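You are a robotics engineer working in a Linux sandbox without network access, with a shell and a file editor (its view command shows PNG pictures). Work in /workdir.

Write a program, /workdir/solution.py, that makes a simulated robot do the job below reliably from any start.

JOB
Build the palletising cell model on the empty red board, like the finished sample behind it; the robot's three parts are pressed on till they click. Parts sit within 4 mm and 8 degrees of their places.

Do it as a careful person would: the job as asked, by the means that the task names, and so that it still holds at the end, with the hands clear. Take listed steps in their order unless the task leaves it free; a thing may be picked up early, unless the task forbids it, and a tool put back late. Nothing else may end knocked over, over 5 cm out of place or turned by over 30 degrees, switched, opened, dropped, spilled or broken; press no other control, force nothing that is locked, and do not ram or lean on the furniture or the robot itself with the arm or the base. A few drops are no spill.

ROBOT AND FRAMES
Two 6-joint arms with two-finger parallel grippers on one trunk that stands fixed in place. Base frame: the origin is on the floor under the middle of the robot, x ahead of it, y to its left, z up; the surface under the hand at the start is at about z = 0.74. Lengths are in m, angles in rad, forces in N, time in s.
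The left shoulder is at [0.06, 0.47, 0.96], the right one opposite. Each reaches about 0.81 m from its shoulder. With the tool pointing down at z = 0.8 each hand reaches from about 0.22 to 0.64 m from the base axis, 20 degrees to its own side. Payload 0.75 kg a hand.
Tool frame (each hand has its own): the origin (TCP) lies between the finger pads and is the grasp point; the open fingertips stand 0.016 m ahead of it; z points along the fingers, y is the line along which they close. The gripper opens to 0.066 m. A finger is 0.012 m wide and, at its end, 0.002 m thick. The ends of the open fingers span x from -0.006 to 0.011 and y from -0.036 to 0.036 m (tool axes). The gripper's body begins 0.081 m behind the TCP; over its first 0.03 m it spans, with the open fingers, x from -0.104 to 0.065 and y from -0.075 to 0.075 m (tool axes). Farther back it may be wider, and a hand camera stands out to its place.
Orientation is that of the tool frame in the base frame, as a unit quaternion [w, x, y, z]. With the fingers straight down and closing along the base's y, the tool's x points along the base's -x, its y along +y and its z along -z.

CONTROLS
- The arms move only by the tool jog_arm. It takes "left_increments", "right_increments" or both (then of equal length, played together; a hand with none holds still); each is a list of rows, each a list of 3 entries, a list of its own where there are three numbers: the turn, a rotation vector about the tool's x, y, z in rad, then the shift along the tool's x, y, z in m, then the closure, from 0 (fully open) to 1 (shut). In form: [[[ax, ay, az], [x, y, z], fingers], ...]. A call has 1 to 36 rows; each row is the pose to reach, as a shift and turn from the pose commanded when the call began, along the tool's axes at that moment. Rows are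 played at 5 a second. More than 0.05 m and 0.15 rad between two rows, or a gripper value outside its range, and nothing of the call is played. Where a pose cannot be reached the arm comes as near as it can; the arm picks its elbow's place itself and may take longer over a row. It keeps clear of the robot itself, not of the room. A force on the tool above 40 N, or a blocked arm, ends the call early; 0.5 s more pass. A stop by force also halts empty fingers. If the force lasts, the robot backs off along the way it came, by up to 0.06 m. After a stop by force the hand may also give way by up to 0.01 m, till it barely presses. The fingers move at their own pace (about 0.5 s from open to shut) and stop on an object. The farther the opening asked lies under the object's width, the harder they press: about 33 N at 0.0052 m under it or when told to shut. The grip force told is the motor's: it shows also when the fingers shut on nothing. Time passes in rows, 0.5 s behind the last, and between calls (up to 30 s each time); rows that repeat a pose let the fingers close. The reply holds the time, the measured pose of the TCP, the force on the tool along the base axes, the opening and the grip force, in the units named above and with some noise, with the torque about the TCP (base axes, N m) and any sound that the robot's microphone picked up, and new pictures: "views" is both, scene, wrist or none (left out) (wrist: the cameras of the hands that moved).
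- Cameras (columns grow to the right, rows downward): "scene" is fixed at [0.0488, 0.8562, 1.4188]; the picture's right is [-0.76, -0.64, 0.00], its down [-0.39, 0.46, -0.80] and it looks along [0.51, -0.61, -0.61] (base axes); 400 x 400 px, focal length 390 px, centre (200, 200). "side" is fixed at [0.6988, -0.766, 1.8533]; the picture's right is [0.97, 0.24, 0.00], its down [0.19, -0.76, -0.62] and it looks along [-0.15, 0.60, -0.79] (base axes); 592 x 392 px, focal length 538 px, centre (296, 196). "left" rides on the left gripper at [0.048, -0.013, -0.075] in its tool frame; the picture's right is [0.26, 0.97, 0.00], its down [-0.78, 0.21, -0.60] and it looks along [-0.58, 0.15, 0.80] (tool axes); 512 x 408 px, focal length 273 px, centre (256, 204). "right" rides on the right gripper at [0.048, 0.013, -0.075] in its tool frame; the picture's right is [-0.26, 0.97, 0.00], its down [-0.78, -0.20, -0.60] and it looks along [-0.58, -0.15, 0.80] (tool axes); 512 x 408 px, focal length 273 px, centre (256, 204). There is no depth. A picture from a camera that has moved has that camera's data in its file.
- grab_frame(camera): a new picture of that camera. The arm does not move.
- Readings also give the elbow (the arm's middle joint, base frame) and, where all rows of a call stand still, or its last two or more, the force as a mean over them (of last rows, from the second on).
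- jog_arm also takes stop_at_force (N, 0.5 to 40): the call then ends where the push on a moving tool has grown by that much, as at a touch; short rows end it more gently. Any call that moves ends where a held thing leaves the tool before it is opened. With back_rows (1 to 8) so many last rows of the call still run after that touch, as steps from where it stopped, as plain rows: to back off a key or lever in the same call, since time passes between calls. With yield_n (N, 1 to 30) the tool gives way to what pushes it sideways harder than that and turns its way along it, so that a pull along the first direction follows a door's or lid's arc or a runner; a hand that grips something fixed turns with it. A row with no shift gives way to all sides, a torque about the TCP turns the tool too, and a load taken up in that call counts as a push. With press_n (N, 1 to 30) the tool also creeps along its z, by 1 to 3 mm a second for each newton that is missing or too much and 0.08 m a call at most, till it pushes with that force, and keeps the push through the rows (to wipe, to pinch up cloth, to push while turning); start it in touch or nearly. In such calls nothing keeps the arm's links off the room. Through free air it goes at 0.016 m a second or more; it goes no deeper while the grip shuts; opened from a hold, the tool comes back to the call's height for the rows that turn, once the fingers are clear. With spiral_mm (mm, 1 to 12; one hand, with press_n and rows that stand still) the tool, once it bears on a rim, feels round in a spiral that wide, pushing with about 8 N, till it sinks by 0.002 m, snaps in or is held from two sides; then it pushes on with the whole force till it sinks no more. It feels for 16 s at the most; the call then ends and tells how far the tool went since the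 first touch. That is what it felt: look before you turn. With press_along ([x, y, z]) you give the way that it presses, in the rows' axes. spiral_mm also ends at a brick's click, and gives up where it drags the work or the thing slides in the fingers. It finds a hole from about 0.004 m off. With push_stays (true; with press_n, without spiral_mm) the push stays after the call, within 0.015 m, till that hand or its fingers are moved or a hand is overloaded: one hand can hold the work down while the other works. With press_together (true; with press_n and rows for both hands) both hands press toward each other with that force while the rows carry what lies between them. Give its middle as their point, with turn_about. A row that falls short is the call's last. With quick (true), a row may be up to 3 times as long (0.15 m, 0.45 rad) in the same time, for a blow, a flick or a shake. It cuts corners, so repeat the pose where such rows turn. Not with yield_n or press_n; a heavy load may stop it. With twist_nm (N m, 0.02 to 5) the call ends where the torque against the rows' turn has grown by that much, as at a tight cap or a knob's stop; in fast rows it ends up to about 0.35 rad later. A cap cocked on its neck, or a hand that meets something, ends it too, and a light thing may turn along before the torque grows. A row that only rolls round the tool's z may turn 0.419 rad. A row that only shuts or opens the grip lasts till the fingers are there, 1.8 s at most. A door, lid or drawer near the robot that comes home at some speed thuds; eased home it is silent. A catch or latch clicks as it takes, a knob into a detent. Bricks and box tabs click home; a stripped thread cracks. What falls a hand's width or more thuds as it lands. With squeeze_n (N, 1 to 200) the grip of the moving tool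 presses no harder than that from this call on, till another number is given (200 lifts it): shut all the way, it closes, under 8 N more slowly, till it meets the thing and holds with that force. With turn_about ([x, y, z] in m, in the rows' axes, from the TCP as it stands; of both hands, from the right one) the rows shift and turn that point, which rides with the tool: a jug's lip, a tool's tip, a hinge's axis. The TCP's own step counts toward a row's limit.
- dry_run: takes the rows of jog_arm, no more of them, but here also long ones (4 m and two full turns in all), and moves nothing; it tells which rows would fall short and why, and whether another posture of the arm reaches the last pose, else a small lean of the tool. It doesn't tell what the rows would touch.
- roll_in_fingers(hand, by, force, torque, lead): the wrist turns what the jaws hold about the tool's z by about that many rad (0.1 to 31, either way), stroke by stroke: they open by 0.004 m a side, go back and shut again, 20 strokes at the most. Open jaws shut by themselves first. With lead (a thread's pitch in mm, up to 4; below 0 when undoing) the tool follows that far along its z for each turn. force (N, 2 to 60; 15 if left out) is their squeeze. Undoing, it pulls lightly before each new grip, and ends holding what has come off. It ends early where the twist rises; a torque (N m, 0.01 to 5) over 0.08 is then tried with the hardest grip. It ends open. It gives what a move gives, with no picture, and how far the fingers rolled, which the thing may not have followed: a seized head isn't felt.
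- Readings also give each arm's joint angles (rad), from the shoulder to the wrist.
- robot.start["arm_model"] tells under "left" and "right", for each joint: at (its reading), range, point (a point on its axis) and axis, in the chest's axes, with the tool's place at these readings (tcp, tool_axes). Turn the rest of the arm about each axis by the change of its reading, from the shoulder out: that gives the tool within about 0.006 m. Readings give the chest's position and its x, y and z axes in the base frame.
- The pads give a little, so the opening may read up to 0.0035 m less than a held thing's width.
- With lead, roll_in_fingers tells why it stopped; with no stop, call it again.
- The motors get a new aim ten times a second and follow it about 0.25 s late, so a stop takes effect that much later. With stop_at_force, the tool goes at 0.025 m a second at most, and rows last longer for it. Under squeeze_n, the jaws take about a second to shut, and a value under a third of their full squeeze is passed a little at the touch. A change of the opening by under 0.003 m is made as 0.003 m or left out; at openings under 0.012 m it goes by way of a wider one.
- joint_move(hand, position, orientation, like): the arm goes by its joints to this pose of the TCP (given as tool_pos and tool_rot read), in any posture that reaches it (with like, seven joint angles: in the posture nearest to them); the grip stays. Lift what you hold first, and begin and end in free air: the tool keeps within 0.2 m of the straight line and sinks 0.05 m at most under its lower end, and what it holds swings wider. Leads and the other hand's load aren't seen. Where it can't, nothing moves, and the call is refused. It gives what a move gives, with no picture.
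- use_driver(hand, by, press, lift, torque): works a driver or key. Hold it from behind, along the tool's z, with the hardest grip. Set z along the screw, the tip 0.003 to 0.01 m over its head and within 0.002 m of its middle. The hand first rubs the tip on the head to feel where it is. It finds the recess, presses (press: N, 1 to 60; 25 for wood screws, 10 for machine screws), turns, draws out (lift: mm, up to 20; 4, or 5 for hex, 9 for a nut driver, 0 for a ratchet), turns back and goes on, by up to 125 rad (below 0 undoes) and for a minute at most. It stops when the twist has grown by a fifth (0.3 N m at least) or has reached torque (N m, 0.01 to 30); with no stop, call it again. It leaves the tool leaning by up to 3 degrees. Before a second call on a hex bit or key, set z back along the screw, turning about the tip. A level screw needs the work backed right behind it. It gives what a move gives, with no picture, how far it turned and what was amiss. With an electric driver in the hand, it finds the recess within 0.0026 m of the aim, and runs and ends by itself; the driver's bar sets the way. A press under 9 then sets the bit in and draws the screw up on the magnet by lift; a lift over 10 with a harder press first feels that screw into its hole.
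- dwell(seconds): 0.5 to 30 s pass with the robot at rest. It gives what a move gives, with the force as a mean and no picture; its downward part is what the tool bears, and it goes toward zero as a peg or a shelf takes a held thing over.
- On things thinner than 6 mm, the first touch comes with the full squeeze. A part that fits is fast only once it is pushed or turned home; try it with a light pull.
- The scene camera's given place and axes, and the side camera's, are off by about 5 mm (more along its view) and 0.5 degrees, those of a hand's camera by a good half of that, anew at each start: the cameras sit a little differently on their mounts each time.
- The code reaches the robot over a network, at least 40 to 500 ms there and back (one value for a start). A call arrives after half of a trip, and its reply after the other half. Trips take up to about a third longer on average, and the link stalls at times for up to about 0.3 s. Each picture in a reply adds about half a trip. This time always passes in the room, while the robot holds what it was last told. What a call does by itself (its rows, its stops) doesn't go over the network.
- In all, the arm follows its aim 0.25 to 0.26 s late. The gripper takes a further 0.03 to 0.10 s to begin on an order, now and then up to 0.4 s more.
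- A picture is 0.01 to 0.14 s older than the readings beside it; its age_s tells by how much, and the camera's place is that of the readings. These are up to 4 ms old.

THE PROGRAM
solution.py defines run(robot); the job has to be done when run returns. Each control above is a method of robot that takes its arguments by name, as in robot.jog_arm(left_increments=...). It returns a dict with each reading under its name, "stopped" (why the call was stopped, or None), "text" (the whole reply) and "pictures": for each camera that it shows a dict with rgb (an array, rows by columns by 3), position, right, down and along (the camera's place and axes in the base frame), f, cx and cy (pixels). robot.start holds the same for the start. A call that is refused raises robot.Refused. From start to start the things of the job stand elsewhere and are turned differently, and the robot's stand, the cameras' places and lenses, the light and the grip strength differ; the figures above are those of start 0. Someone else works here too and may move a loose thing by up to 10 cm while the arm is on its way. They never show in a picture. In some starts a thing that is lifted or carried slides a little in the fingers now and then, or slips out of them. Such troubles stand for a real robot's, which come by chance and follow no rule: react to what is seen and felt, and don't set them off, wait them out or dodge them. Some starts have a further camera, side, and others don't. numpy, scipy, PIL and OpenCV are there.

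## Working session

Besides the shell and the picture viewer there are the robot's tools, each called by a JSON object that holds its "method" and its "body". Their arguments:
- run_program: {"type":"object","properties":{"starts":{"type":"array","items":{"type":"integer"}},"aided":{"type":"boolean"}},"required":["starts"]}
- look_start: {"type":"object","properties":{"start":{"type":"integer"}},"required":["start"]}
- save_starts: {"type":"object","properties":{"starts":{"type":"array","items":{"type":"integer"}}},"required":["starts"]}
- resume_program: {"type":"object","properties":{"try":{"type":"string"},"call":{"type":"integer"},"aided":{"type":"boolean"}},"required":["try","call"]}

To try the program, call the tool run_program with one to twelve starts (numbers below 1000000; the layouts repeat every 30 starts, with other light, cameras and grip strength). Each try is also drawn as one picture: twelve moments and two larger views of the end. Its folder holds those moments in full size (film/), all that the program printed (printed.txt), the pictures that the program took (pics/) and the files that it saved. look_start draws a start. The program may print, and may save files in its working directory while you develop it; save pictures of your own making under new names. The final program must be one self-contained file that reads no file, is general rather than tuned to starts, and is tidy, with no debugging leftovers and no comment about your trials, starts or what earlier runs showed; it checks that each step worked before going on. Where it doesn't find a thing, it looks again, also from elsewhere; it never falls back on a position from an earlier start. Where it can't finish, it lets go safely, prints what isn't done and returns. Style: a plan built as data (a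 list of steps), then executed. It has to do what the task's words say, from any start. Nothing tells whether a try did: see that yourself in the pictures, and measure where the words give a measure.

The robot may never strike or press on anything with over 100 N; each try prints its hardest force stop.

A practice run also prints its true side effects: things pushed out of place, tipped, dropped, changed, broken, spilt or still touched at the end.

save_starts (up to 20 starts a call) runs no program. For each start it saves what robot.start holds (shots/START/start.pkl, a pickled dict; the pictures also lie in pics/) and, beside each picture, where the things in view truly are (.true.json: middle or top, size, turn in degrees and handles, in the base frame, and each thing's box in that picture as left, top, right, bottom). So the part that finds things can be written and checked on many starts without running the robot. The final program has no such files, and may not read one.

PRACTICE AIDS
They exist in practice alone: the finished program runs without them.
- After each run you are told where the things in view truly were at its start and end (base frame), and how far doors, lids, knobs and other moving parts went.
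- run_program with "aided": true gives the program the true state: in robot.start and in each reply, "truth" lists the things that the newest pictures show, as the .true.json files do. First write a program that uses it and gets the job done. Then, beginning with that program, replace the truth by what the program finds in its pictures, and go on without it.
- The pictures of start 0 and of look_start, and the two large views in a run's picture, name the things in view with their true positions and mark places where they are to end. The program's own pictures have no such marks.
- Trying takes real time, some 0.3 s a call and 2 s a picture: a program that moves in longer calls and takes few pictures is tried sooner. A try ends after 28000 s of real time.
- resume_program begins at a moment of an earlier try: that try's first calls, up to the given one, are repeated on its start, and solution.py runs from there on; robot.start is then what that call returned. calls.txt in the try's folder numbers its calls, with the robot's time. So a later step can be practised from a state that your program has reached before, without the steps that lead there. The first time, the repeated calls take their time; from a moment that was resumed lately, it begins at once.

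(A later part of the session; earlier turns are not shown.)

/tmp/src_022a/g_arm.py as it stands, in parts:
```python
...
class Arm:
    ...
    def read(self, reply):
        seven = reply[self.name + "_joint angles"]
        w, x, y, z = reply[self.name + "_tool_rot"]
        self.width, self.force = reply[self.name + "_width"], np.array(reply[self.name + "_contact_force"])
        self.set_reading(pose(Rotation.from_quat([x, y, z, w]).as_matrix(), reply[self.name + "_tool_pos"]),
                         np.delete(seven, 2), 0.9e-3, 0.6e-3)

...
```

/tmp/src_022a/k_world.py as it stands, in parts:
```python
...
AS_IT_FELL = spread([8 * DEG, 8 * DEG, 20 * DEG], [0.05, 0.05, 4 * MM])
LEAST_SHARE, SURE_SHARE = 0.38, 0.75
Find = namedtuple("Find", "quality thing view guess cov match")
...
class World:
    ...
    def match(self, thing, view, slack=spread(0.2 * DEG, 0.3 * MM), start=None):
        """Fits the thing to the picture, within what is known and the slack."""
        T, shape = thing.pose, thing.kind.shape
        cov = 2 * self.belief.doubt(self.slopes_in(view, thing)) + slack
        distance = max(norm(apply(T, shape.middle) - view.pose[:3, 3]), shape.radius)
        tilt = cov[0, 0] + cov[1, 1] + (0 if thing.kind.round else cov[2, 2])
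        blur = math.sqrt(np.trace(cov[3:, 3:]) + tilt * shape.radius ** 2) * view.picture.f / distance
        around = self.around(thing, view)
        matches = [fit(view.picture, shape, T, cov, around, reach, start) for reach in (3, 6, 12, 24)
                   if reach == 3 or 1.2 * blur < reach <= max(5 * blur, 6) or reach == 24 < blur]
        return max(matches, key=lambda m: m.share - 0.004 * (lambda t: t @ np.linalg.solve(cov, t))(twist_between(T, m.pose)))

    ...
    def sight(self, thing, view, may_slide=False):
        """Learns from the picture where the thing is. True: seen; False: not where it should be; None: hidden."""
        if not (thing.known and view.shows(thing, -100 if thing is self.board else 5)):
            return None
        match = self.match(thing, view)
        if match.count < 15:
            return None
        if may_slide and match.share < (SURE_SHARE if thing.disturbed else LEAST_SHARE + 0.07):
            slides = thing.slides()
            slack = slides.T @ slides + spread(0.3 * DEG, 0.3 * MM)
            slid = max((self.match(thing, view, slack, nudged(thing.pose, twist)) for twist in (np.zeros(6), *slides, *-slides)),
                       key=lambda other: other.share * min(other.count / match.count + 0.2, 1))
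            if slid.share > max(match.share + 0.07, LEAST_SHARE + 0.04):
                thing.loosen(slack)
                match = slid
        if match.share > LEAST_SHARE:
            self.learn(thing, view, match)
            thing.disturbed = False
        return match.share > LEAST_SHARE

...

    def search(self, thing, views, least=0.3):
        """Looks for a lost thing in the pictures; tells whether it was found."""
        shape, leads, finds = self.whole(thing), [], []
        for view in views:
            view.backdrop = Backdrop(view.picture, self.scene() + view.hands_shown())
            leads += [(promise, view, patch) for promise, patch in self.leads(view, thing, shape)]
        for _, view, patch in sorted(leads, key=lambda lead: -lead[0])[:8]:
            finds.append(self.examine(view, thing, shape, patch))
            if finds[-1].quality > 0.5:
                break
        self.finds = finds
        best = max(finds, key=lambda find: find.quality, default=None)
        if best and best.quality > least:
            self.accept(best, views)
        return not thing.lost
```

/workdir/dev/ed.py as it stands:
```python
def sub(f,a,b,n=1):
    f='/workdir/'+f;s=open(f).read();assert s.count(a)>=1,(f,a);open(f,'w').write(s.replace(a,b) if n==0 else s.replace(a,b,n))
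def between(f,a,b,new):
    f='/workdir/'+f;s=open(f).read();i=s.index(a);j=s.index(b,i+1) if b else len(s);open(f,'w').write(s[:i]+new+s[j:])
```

View /workdir/view/a.png

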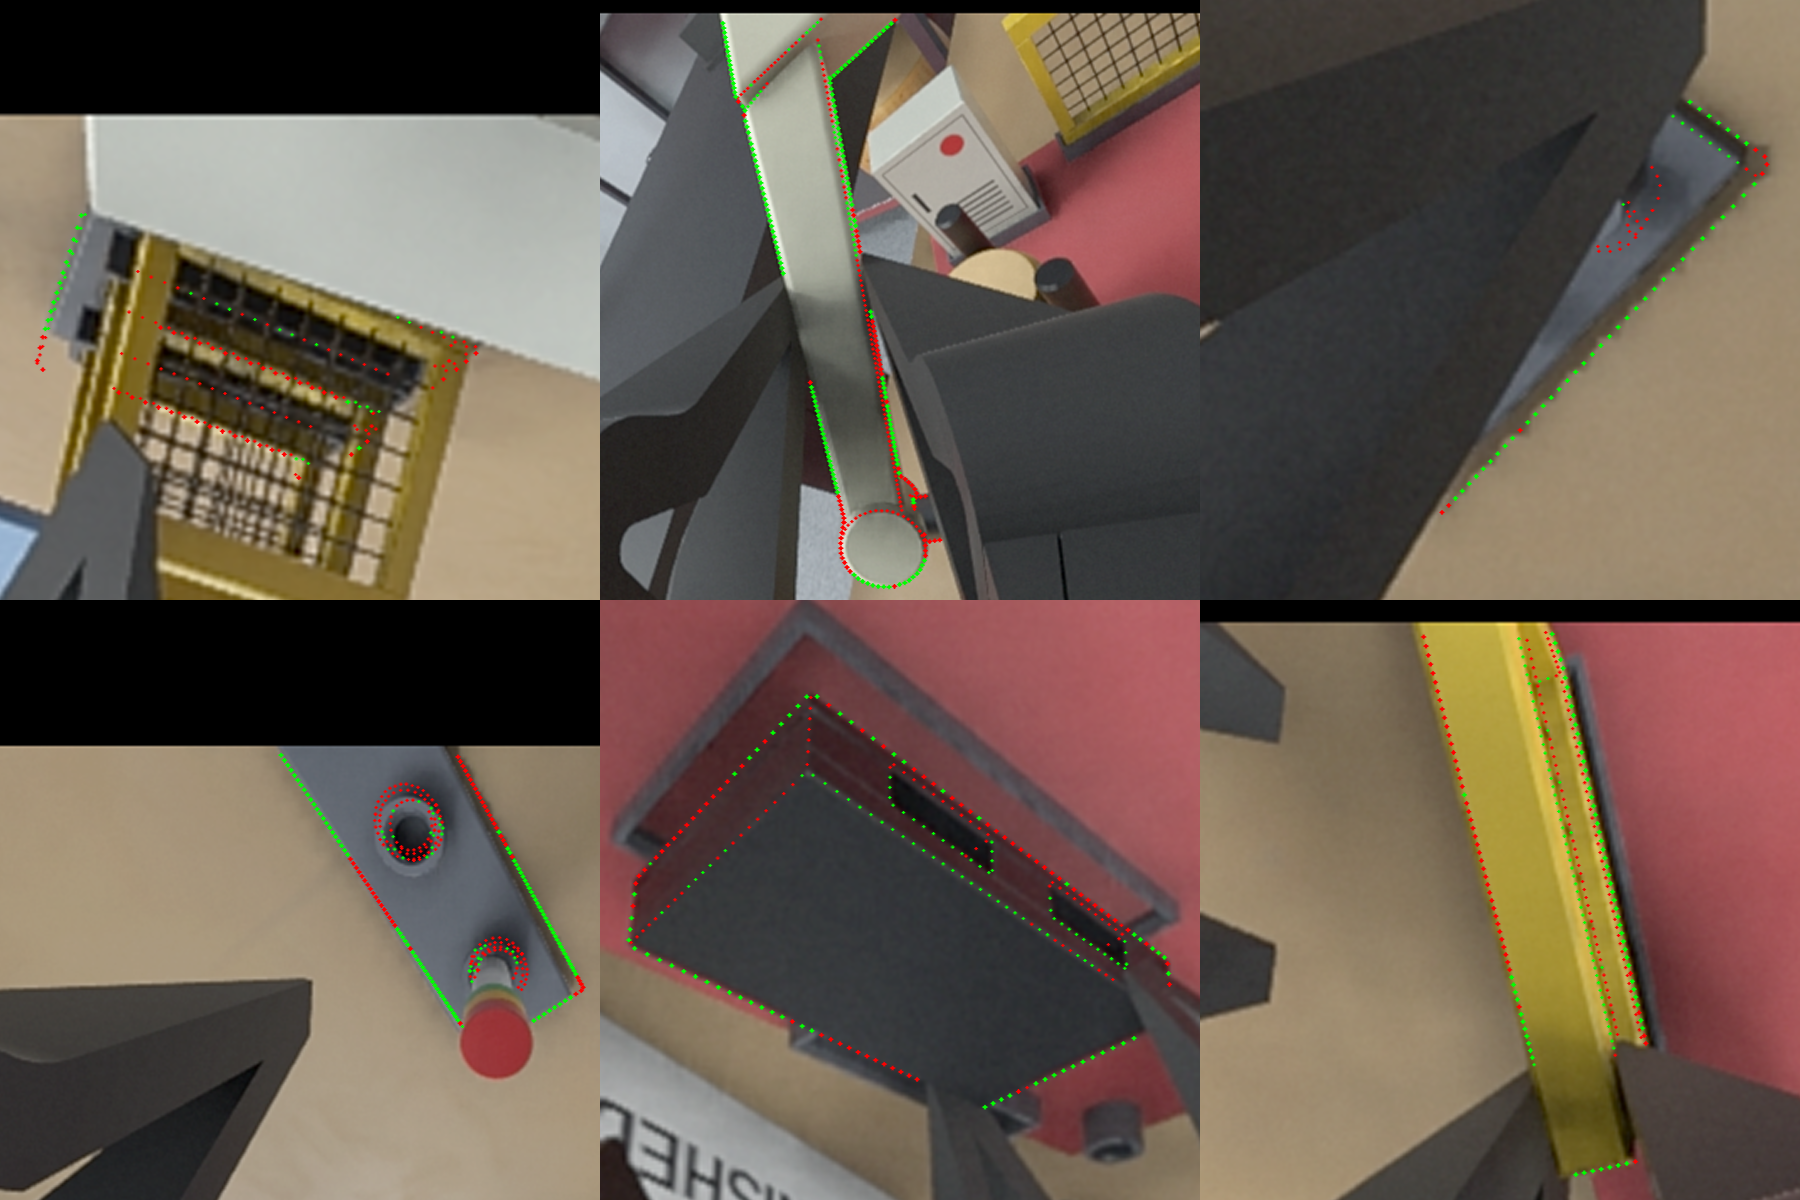

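```bash
cd /workdir && export OMP_NUM_THREADS=1 OPENBLAS_NUM_THREADS=1 && cat dev/t_find.py dev/replay.py && cat > /tmp/e.py <<'E'
exec(open('/workdir/dev/ed.py').read())
f='src/k_world.py'
sub(f,'LEAST_SHARE, SURE_SHARE = 0.38, 0.75','LEAST_SHARE, FAIR_SHARE, SURE_SHARE = 0.55, 0.7, 0.93')
sub(f,'m.share - 0.004 *','m.share - 0.005 *')
sub(f,'else LEAST_SHARE + 0.07)','else FAIR_SHARE)')
sub(f,'max(match.share + 0.07, LEAST_SHARE + 0.04)','max(match.share + 0.08, LEAST_SHARE + 0.07)')
sub(f,'least=0.3)','least=0.42)')
sub(f,'quality > 0.5:','quality > 0.68:')
E
python /tmp/e.py
```

```text
exec(open('/workdir/dev/replay.py').read())
for s in map(int,sys.argv[1:]):
    t0=time.time();w=survey(s);o=[]
    for t in w.things:
        if t.lost:
            t1=time.time();ok=w.search(t,w.views);o.append(f"{t.kind.name[:3]}{'' if ok else '!!'}:"+'/'.join(f'{f.quality*100:.0f}' for f in w.finds)+(f'({time.time()-t1:.0f}s)' if time.time()-t1>3 else '')+(str((t.evidence-t.evidence[0]).round().astype(int)[1:]) if len(t.evidence)>1 else ''))
    L=truth(s);B=[T for k,T in L if k=='board'][0];C=B@inv(w.board.pose);e=[]
    for k,T in L:
        c=[(norm(twist_between(T,C@t.pose)[3:]),min(norm(twist_between(T@u,C@t.pose)[:3]) for u in t.kind.spins)) for t in w.things if t.known and t.kind.name==k]
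        d,a=min(c) if c else (9,9)
        if d>.004 or a>.06 and not KINDS[k].round:e.append(f'{k} {d*1000:.0f}mm {a/DEG:.0f}deg')
    print(s,f'{time.time()-t0:.0f}s',' '.join(o),'ERR',e,twist_between(B,w.board.pose)[2:5]*[1/DEG,1000,1000],flush=True)
    pickle.dump(([(t.kind.name,t.pose) for t in w.things if t.known],[a.calibration.state for a in w.arms]),open(f'/workdir/dev/lay_{s}.pkl','wb'))
exec(open('/workdir/dev/core.py').read())
import json,re
STARTS=[30,32,33,35,36,41,44,46,52,54,59]
class Fake:
    def __init__(s,st):s.start=st;s.reply=None
    def grab_frame(s,camera):return s.reply
def survey(s):
    st,G=pickle.load(open(f'/workdir/runs/018_start{s}/survey.pkl','rb'));rb=Fake(st);w=World(rb)
    for a in w.arms:
        w.mount_camera(a,[Picture(st['pictures'][a.name])]+[Picture(r['pictures'][h]) for h,r,_ in G if h==a.name][:1])
    for h,r,state in G:
        for a in w.arms:a.read(state)
        rb.reply=r
        if h!='scene':w.look([a for a in w.arms if a.name==h][0])
    return w
NAMES={'model wheel':'wheel','magazine post':'post','model beacon':'beacon','model pallet':'pallet','model fence':'fence','model cabinet':'cabinet','robot base':'base','model board':'board'}
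def truth(s):
    from truth import things
    return [(NAMES[t['name']],pose(rot_z(t['yaw']*DEG),[*t['centre'][:2],t['foot_top_z'][0]])) for t in things(s%30) if t['name'] in NAMES]
```

```bash
cd /workdir && export OMP_NUM_THREADS=1 OPENBLAS_NUM_THREADS=1 && mkdir -p /tmp/lay_old && cp dev/lay_*.pkl /tmp/lay_old/ && (python dev/t_find.py 30 32 33 35 36 41 > /tmp/o1 2>&1 & python dev/t_find.py 44 46 52 54 59 > /tmp/o2 2>&1; wait); cat /tmp/o1 /tmp/o2
```

```text
30 22s boa:43/57/49/34/74(4s) sam:40/45/33/52/40(5s) fen:74 rod:69 whe:50/48/66/43/57/68 whe:51/48/68/41/58/56/54/54 whe:51/40/54/57/51/50/66 whe:56/55/49 whe:55 for:0/3/9/69 upp:79 cab:63/81[-27] pal:7/0/79 bas:74[-32 -27 -59] ERR ['cabinet 0mm 180deg'] [ -0.47 -11.76   2.19]
32 28s boa:62/61/57/63/33/13/22/7(6s) sam:41/0/44/18/24/44(5s) fen:64/62/62/64/64/59/55/38(3s) rod:11/69 whe:49/59/59/66/60/68 whe:57/63/59/61/60/63/59/59 whe:59/60/60/62/54/51/57/60 whe:62/60/53/54/63/58/52/50 whe:60/55/60 for!!:20/0/7/0/0/0/0/11(4s) upp:17/22/86 cab:65/0/83[-61] pal:86 bas:65/0/74[-37 -42 -33] ERR [] [-0.11 -9.7   2.43]
33 26s boa:65/56/64/53/16/9/9/23(5s) sam:34/29/45/44/0/0/0(5s) fen:60/58/70 rod:10/66/0/0/20/24/0/48(3s) whe:38/63/49/55/68/51/54/58 whe:36/62/53/57/52/53/58/53 whe:39/50/59/53/57/54/52/50 whe:37/49/56/53/53/53/31/0 whe:38/53/53/0 for:11/4/10/14/69 upp:75 cab:86[-50] pal:0/78 bas:66/63/64/4/0/54/0/20[-54 -49 -36] ERR ['cabinet 1mm 180deg'] [-0.52 -7.07  6.36]
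35 25s boa:17/57/61/62/15/18/28/22(5s) sam:33/31/44/45/0/0/0/0(6s) fen:66/48/67/67/55/67/65/48 rod:5/64/0/25/19/5/71(3s) whe:44/70 whe:46/71 whe:43/58/69 whe:47/54/63/60 whe:48/54 for:68 upp:84 cab:87[-95] pal:81 bas:67/70[  0 -11 -19] ERR [] [-0.28 -1.48  4.19]
36 29s boa:63/65/53/59/16/14/12/7(5s) sam!!:32/31/41/39/0/0/0(5s) fen:58/50/70 rod:1/0/52/56/18/0/0/22(3s) whe:36/55/57/59/54/55/57/65 whe:35/56/57/58/55/57/61/64 whe:35/56/59/58/53/61/42/45 whe:32/56/53/46/55/43/49/50 whe:32/43/51/51 for:0/7/5/14/11/52/64/62(4s) upp:17/79 cab:0/14/25/60/27/11/0/19[-74] pal:76 bas:72[-29 -28 -27] ERR [] [ 0.88  0.18 -1.5 ]
41 25s boa:65/53/62/30/45/20/23/11(5s) sam:0/35/49/19/28/28(5s) fen:69 rod:9/69 whe:59/59/50/40/65/63/71 whe:58/56/50/41/64/63/69 whe:58/50/41/63/63/64 whe:59/50/41/65 whe:59/40/69 for:0/6/66/66/0/15/0/8(4s) upp:86 cab:83[-92] pal:90 bas:73[-44 -70 -50] ERR [] [ 0.33 -5.91  9.6 ]
44 20s boa:73 sam!!:27/38/0/23/41/0(4s) fen:75 rod:0/5/65/0/0/28/29/7(4s) whe:60/59/56/52/61/69 whe:60/59/57/52/58/65/49/39 whe:61/59/53/52/59/50/38/36 whe:59/56/52/57/54/31 whe:55/57/30 for:70 upp:82 cab:9/82[-45] pal:82 bas:73[-27 -51 -51] ERR ['cabinet 1mm 179deg'] [ -2.68  -3.36 -19.74]
46 20s boa:63/59/71(3s) sam:42/13/47/29/44/20(5s) fen:67/74 rod:4/3/69 whe:43/58/52/67/61/55/61/60 whe:42/58/62/54/63/61/65/60 whe:44/59/58/52/62/58/43/51 whe:42/59/58/53/40/51/0/0 whe:42/53/52/0/0 for:74 upp:81 cab:56/86[-106] pal:85 bas:76[-44 -46 -56] ERR [] [  0.73 -11.6    0.57]
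52 23s boa:68 sam:0/51/26/16/16/0/15(5s) fen:57/64/41/46/64/62/41/46 rod:51/10/0/49/19/3/0/13(4s) whe:62/58/38/61/57/67/58/55 whe:59/37/61/56/58/56/65/57 whe:59/38/57/54/55/60/9/60 whe:59/38/53/55/8 whe:59/10 for:74 upp:88 cab:80[-17] pal:0/0/66/78 bas:67/71[-36 -52 -33] ERR ['cabinet 4mm 180deg', 'wheel 4mm 4deg'] [  0.48 -11.15  -2.36]
54 23s boa:67/51/69 sam:0/38/51/18/18/19/0/25(6s) fen:62/44/45/68/70 rod:9/0/5/73 whe:43/61/45/67/67/54/59/56 whe:44/45/66/53/59/57/60/10 whe:45/44/55/59/59/10/51/52 whe:44/55/58/10/52/52 whe:59/11/51 for:2/69 upp:81 cab:83[-41] pal:89 bas:70[-32 -28 -32] ERR [] [0.92 4.51 6.48]
59 26s boa:63/56/56/55/12/31/30/4(5s) sam:37/13/44/25/28/42(5s) fen:57/66/44/35/60/61/60/0 rod:7/61/0/5/0/66/63/11(4s) whe:33/50/52/57/49/54/39/51 whe:48/51/56/36/51/51/55/0 whe:48/57/36/51/19/51 whe:49/37/55/20 whe!!:40 for:19/69 upp:11/78 cab:90[-37] pal:83 bas:72[-28 -43 -41] ERR ['cabinet 2mm 179deg', 'wheel 186mm 4deg'] [0.8  0.39 5.64]
```

```bash
cd /workdir && sed -i 's/least=0.42)/least=0.33)/' src/k_world.py && for s in 41 46 54; do echo == $s; grep -E "> put|lower" runs/021_start$s/log.txt | grep -v "depth 0.0" | sed -E 's/^\[[^]]*\] *//; s/> put ([a-z ]+)@.*/\1:/; s/lower //; s/depth [0-9.]+ //; s/  +/ /g; s/\[ /[/g' | awk '/:$/{p=$0;next}{print p,$0;p="   "}' | head -42; done
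```

```text
== 41
post: True from [-0.3 0. 19.2] to [0.1 -0.2 0.8] F [15.1 -7.9 0.8] tilt 40
post: False from [0.1 -0.3 19.2] to [0.7 0.2 3.3] F [-9.6 12.5 -0.2] tilt 40
    True from [-1. -0.2 15.8] to [-0.7 0.6 -0.2] F [-11.9 16.5 -1.5] tilt 40
post: True from [-0.2 -0.1 18.8] to [-0.5 0.5 1.2] F [-5.8 4.4 -0.2] tilt 20
pallet: True from [0.1 0.1 9.9] to [0.3 0.4 1.1] F [2.3 3.7 0.2] tilt 20
base: False from [-0.3 -0.1 14.6] to [0.4 -0.2 3.3] F [-7.1 7.1 0.6] tilt 1
    True from [-0.2 -0.1 15.6] to [-0.5 -0.4 2.2] F [-3.1 1.3 1.5] tilt 1
beacon: True from [-0.2 -0.6 20.6] to [-0.7 0.6 -0.1] F [12.8 -25.7 2.9] tilt 9
cabinet: True from [-0.1 0.3 14.1] to [0.5 -0.2 1.9] F [-18.2 -13.6 -0.8] tilt 20
fence: True from [-0.7 0.9 15. ] to [0.2 0.8 2. ] F [-22.6 -23.9 -3.2] tilt 1
fence: True from [0.3 -0.2 14.1] to [0.1 -0.6 0.7] F [0.9 3. 1.4] tilt 0
fence: True from [0.4 0.2 15. ] to [-0.4 0.6 2.1] F [0.7 2.8 1.2] tilt 1
fence: True from [0.5 1.4 16.7] to [-0.1 -0.4 0.4] F [-9.5 -21. -3.7] tilt 1
== 46
cabinet: False from [-2.8 -0.4 12.9] to [1.1 1.3 7.1] F [15.4 -5.6 -0.3] tilt 61
    False from [-2.3 1.1 8.8] to [2. -1.1 8.7] F [-0.1 -2. 0.5] tilt 61
    False from [-1.2 -0.3 14.4] to [1.8 -1.1 8.9] F [4.5 -3.7 1.7] tilt 61
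    False from [-0.1 -0.3 15.8] to [3. -1.7 8.7] F [0.2 -0.1 3.4] tilt 61
    False from [-0.1 0.2 15.3] to [1.3 -1.2 8.5] F [16.4 -8.3 -0.8] tilt 61
cabinet: False from [0.2 -0.3 16.6] to [2.7 0.9 8.7] F [-7.9 4.6 1.4] tilt 60
    False from [-1.1 1.5 12.3] to [1.2 0.8 7.1] F [17.2 -8.4 -0.7] tilt 61
    False from [-0.1 0.4 14.9] to [1.7 -0.8 9. ] F [-8.5 2.8 3.1] tilt 61
    False from [0. 0.1 15.9] to [2.7 -1.2 8.7] F [9.9 -5.8 2.2] tilt 61
    False from [1.1 -0.2 17.7] to [1.5 -1.6 8.4] F [-7.2 4.1 1.3] tilt 61
cabinet: True from [1.8 -0.8 17.9] to [1.5 1.5 1.6] F [-4. 3. 0.4] tilt 60
post: True from [0.2 0.4 18.6] to [0.7 -0.1 -0. ] F [-2.9 1.9 -1.5] tilt 20
post: False from [0.9 -0.4 21.1] to [3.7 -1. 15.3] F [16.2 -15.3 6.3] tilt 30
    False from [-0.1 -0.3 19. ] to [0.4 0.1 8.1] F [-20. 15.7 0.3] tilt 30
    False from [-0.5 -0.4 19. ] to [-0.2 0.7 11.1] F [-9.6 7.2 0.5] tilt 30
    False from [-0.1 -0.3 20. ] to [0.4 0.2 11.6] F [8.8 -8.2 2.9] tilt 30
    True from [0.4 -0. 19.2] to [0.6 0.9 1.9] F [-3.5 5.3 2.2] tilt 30
post: False from [-0.4 -0.2 18.8] to [2.5 -0.1 13.5] F [4.3 -4.7 6.2] tilt 20
    False from [0.3 0.1 19.4] to [1.4 1.1 11.3] F [5.2 -3.7 0.3] tilt 20
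    True from [0.3 0.1 18.2] to [-0.2 0.8 0.5] F [-17.8 16.9 -3.2] tilt 21
pallet: True from [0.3 0.1 12.4] to [-0.2 1.3 1.8] F [-8.9 -12.6 1.2] tilt 20
base: True from [0. 0.1 15.9] to [0.1 0.8 2.7] F [2.1 2. -0.3] tilt 40
beacon: True from [-1.3 1.7 18.9] to [-0.3 -0.7 0.5] F [5.9 -10.5 4.3] tilt 10
fence: False from [0.6 0.3 15.8] to [1.1 0.5 7.4] F [-5.4 -6.2 -0.6] tilt 20
    False from [0.4 -0. 17.6] to [0.7 2.6 6.1] F [14. 17.4 7.7] tilt 20
    True from [1.3 0. 16.9] to [0. 0.3 0.8] F [4.8 6.6 1.1] tilt 20
fence: True from [0.6 0. 15.4] to [-0. 0.2 1.3] F [-0.8 0.5 -0.5] tilt 20
fence: False from [-0.1 -0.4 13.1] to [0.8 0.5 7.5] F [-22.1 -27.3 -2.9] tilt 20
    True from [-0.1 -0.5 15. ] to [-0. 0.1 0.5] F [12.7 14. 2.2] tilt 20
fence: True from [-0.3 0. 14.5] to [0.2 -0.1 -0.6] F [0.7 0.4 -1.5] tilt 20
fence: True from [0.5 0. 15.6] to [0.2 -0.8 1.6] F [-7.4 -7.6 -1. ] tilt 20
fence: False from [-0.8 -0.5 13.9] to [0. 3.7 9.1] F [-0.5 1.9 1.8] tilt 31
    False from [0.3 -0.1 15.2] to [1. 3.5 10.2] F [-0.3 1.4 2.1] tilt 30
    False from [0.1 0.6 15.2] to [1. 2.2 9.1] F [-2.9 -2.9 1.9] tilt 30
    False from [0.2 0.4 14.9] to [0.8 1.8 8.8] F [-2. -5.5 3.7] tilt 30
    False from [0.5 0.1 14.8] to [0.4 1.4 8.5] F [-1.1 -2.7 2.9] tilt 30
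fence: False from [0.1 0. 15.3] to [1.7 1.7 9.6] F [-2.9 -3.3 4.2] tilt 30
    False from [-0.2 -0.2 15. ] to [0.6 1.7 8.3] F [2.7 3.1 3.7] tilt 30
    False from [0.2 -0.2 15.8] to [0.1 0.7 7.1] F [4.9 6.9 0.3] tilt 30
    True from [-1.1 -0.1 15. ] to [-0.1 0.4 0.8] F [2.1 1.2 -2.1] tilt 30
fence: True from [-0.6 0.4 13.9] to [-0. -0.5 -0.4] F [2.7 -5.2 1.5] tilt 1
upper arm: False from [2.2 -1.5 19.1] to [0.6 -1.6 5.1] F [-13.9 11.4 0.9] tilt 1
== 54
post: False from [-0.1 0.5 19.3] to [1. -1.5 11.1] F [5.8 -9.2 3.1] tilt 0
    False from [0.5 -0.2 18.6] to [0.1 -0.6 12.8] F [6.4 -9.5 3.6] tilt 0
    True from [0.6 -0.4 19.4] to [-1. 0.2 -1.6] F [9.9 -17.7 2.5] tilt 0
post: True from [0.5 0.1 19.6] to [-0.8 -1.3 -0.3] F [-4.8 6.3 0.2] tilt 22
post: True from [-0.6 0.3 19.5] to [-0.3 -0. 1.3] F [2.4 -7.2 1.7] tilt 10
pallet: True from [0.1 0.5 10.6] to [-0.7 -0.6 1.2] F [-7.9 2.6 -0.5] tilt 41
base: False from [0.2 0.2 15.7] to [0.5 0.1 3.2] F [-8.3 -10.6 0.5] tilt 10
    True from [0.2 -0.4 15.6] to [0.5 -0.1 1.8] F [1.5 0.9 2.5] tilt 10
beacon: True from [0.9 -0.8 20. ] to [0.3 -0.1 2.7] F [-13. 7.5 -0.2] tilt 10
cabinet: False from [-0.8 0.3 14.9] to [0.1 -0.2 7.6] F [0.8 -1.7 8.7] tilt 0
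    True from [0.2 -0. 14. ] to [0.4 0.4 -0.4] F [-1.5 1.4 1.7] tilt 0
fence: False from [-0.5 0. 15.1] to [0.8 -0.5 4.5] F [-5.8 -17.3 -1.6] tilt 20
    False from [0.1 0.2 15. ] to [0.7 -0.8 7.3] F [-12.2 -32.8 -2.9] tilt 21
    False from [-0.1 0.1 14.3] to [1.4 1.1 8.1] F [0.8 7.5 3.8] tilt 21
    True from [0.8 0. 18.1] to [0.5 0.2 1.3] F [9. 29.1 3.9] tilt 21
fence: True from [-0.2 0.4 14.4] to [0.1 -0.2 0.5] F [0.6 -0.5 0.3] tilt 20
fence: False from [0.1 -0.7 16.6] to [-0.2 -0.9 3.1] F [-7.4 4.1 -1.7] tilt 19
    True from [-0.4 -0.1 15.5] to [-0. -0.6 1.1] F [31.2 -16.1 3.8] tilt 19
upper arm: True from [0.1 -1.3 17.5] to [0.5 -0.6 3. ] F [-11.5 16.3 2.2] tilt 30
forearm: False from [-1.1 1. 13.6] to [0.2 -1.1 11.9] F [-0.5 0.6 3.2] tilt 40
    False from [-0.6 0.3 14.4] to [-0.7 -0.6 12.3] F [-3.3 5.6 0.8] tilt 40
    False from [0.3 -0.1 16.8] to [-1.3 -1.1 5.4] F [-8.5 15.2 -2.8] tilt 40
    False from [-0.2 0.2 16.5] to [-0.8 -0.8 9.5] F [-3.9 9.5 -1.8] tilt 40
    True from [0.1 -0.2 17.8] to [-0.8 -0.9 2.4] F [0.1 -2.4 1. ] tilt 41
```

```bash
cd /workdir && for s in 41 46 54; do echo == $s; grep -E "push|snap|press" runs/021_start$s/log.txt | sed -E 's/^\[[^]]*\] *//; s/  +/ /g; s/\[ /[/g' | cut -c1-150 | head -28; done; grep -h TEXT runs/021_*/log.txt | sed -E 's/^\[[^]]*\] *//; s/[0-9.]+/N/g' | sort | uniq -c | sort -rn | cut -c1-250 | head
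```

```text
== 41
> press base@[461.4 74.1 781.3]
push [0. 0. -8.] read [-7.5 7.3 4.1] moved [0. -0. -0. 0. -0.2 -0.1]
push [-4.5 4.4 -16. ] read [0.7 -0.6 11.3] moved [0.2 0.1 -0. -0.4 0.5 -0.2]
push [-5.6 5.5 -22. ] read [6. -5.8 17.4] moved [-0.1 -0. 0. 0.1 0. -0.2]
push [-2.5 2.5 -27. ] read [6. -6. 21.7] moved [0. -0. 0.1 -0. -0.1 -0.1]
TEXT jog_arm ['heard: snap']
push [1.3 -1.2 -31. ] read [2.6 -2.9 25.9] moved [-0.1 -0.1 -0.1 0.3 -0.1 -1.3]
< press True
== 46
> press base@[476.9 105.6 781.6]
push [0. 0. -8.] read [-7.8 -11.4 4.5] moved [-0.3 0.2 -0. -0.1 -0.5 0. ]
push [-4.7 -6.8 -16. ] read [6.4 8.5 15. ] moved [0. 0.1 -0.1 -0.1 -0.4 -0.2]
push [-1.2 -2.4 -22. ] read [6. 10.5 18.4] moved [0.2 -0. -0.1 0.1 -0.2 0. ]
push [3. 4.8 -27. ] read [-10.3 -14.3 21.7] moved [-0. -0. 0.1 0.1 0.3 -0.1]
TEXT jog_arm ['heard: snap']
push [-3.7 -4.3 -31. ] read [17.2 22.1 24.1] moved [-0. 0.1 -0.1 -0.3 -0.4 -0.7]
< press True
> press upper arm@[479.2 105.2 850.5]
push [0. 0. -8.] read [10.3 -9.9 9.2] moved [-0. 0. -0.1 -0.1 -0.1 -0.2]
push [6.2 -5.9 -16. ] read [2. -0.5 14.5] moved [-0.2 -0.2 0.4 0.8 -0.3 -0.3]
TEXT jog_arm ['heard: snap', 'stops so far: 1, the hardest at 40 N']
push [10.1 -8.6 -22. ] read [1.1 -0.7 19.1] moved [-0.2 -0.2 0.2 1. -0.1 -1.1]
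< press True
== 54
> press base@[452.2 1.3 781.1]
push [0. 0. -8.] read [-3.8 -4.2 4.3] moved [-0. -0. 0.1 -0.5 -0.5 -0. ]
push [-2.3 -2.5 -16. ] read [11. 12.3 12.9] moved [-0.1 0. -0.3 -0.1 -0.4 0. ]
push [5.9 6.7 -22. ] read [-10.6 -12.4 15.7] moved [0.1 -0. 0.3 0.5 0.3 -0.2]
TEXT jog_arm ['heard: snap']
push [-0.5 -0.9 -27. ] read [2.4 2.9 17.9] moved [-0.1 -0. -0.1 -0.2 -0.1 -0.9]
< press True
> press upper arm@[451.3 0.7 851.2]
push [0. 0. -8.] read [0.4 -1.6 7. ] moved [-0. 0.1 -0.1 0.2 0.2 0.2]
push [0.2 -1. -16. ] read [-7.6 15.4 11. ] moved [0. 0.1 0.2 -0.1 0. 0.1]
TEXT jog_arm ['heard: snap', 'stops so far: 1, the hardest at 40 N', 'stopped in row 4 (left hand): the force on the tool passed its limit at 40 N (th
push [-5.9 11.4 -22. ] read [-10.3 19.2 -7. ] moved [0.3 0.5 -0.7 -0.7 0.7 -1.2]
< press True
> press forearm@[490.2 13.4 921.6]
push [0. 0. -8.] read [-1.5 4.4 3.3] moved [-0.1 -0. -0. -0.3 0.2 0.2]
push [-0.9 2.6 -16. ] read [3. -2.9 12.7] moved [-0.2 0.2 -0.1 -0.4 0.5 0. ]
push [1.2 1.2 -22. ] read [8. -20.6 22.7] moved [-0.1 0.4 0. 0.1 0.1 -0. ]
push [7.4 -13.7 -27. ] read [-4. 13.9 22.1] moved [-0.4 0.2 0.1 0.2 -1.4 -0.4]
TEXT jog_arm ['heard: snap', 'stops so far: 1, the hardest at 40 N']
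push [5.8 -6.1 -31. ] read [7.7 -16.7 32.7] moved [-0.1 -0. 0.1 0.4 0.3 -0.9]
< press True
    635 TEXT jog_arm ['stops so far: N, the hardest at N N']
      4 TEXT dwell ['stops so far: N, the hardest at N N']
      3 TEXT jog_arm ['heard: snap']
      2 TEXT jog_arm ['heard: snap', 'stops so far: N, the hardest at N N']
      1 TEXT jog_arm ['stops so far: N, the hardest at N N', 'stopped in row N (right hand): the force on the tool passed its limit at N N (the readings are from after the stop); the commanded pose is now the measured one']
      1 TEXT jog_arm ['heard: snap', 'stops so far: N, the hardest at N N', 'stopped in row N (left hand): the force on the tool passed its limit at N N (the readings are from after the stop); the commanded pose is now the measured one']
```

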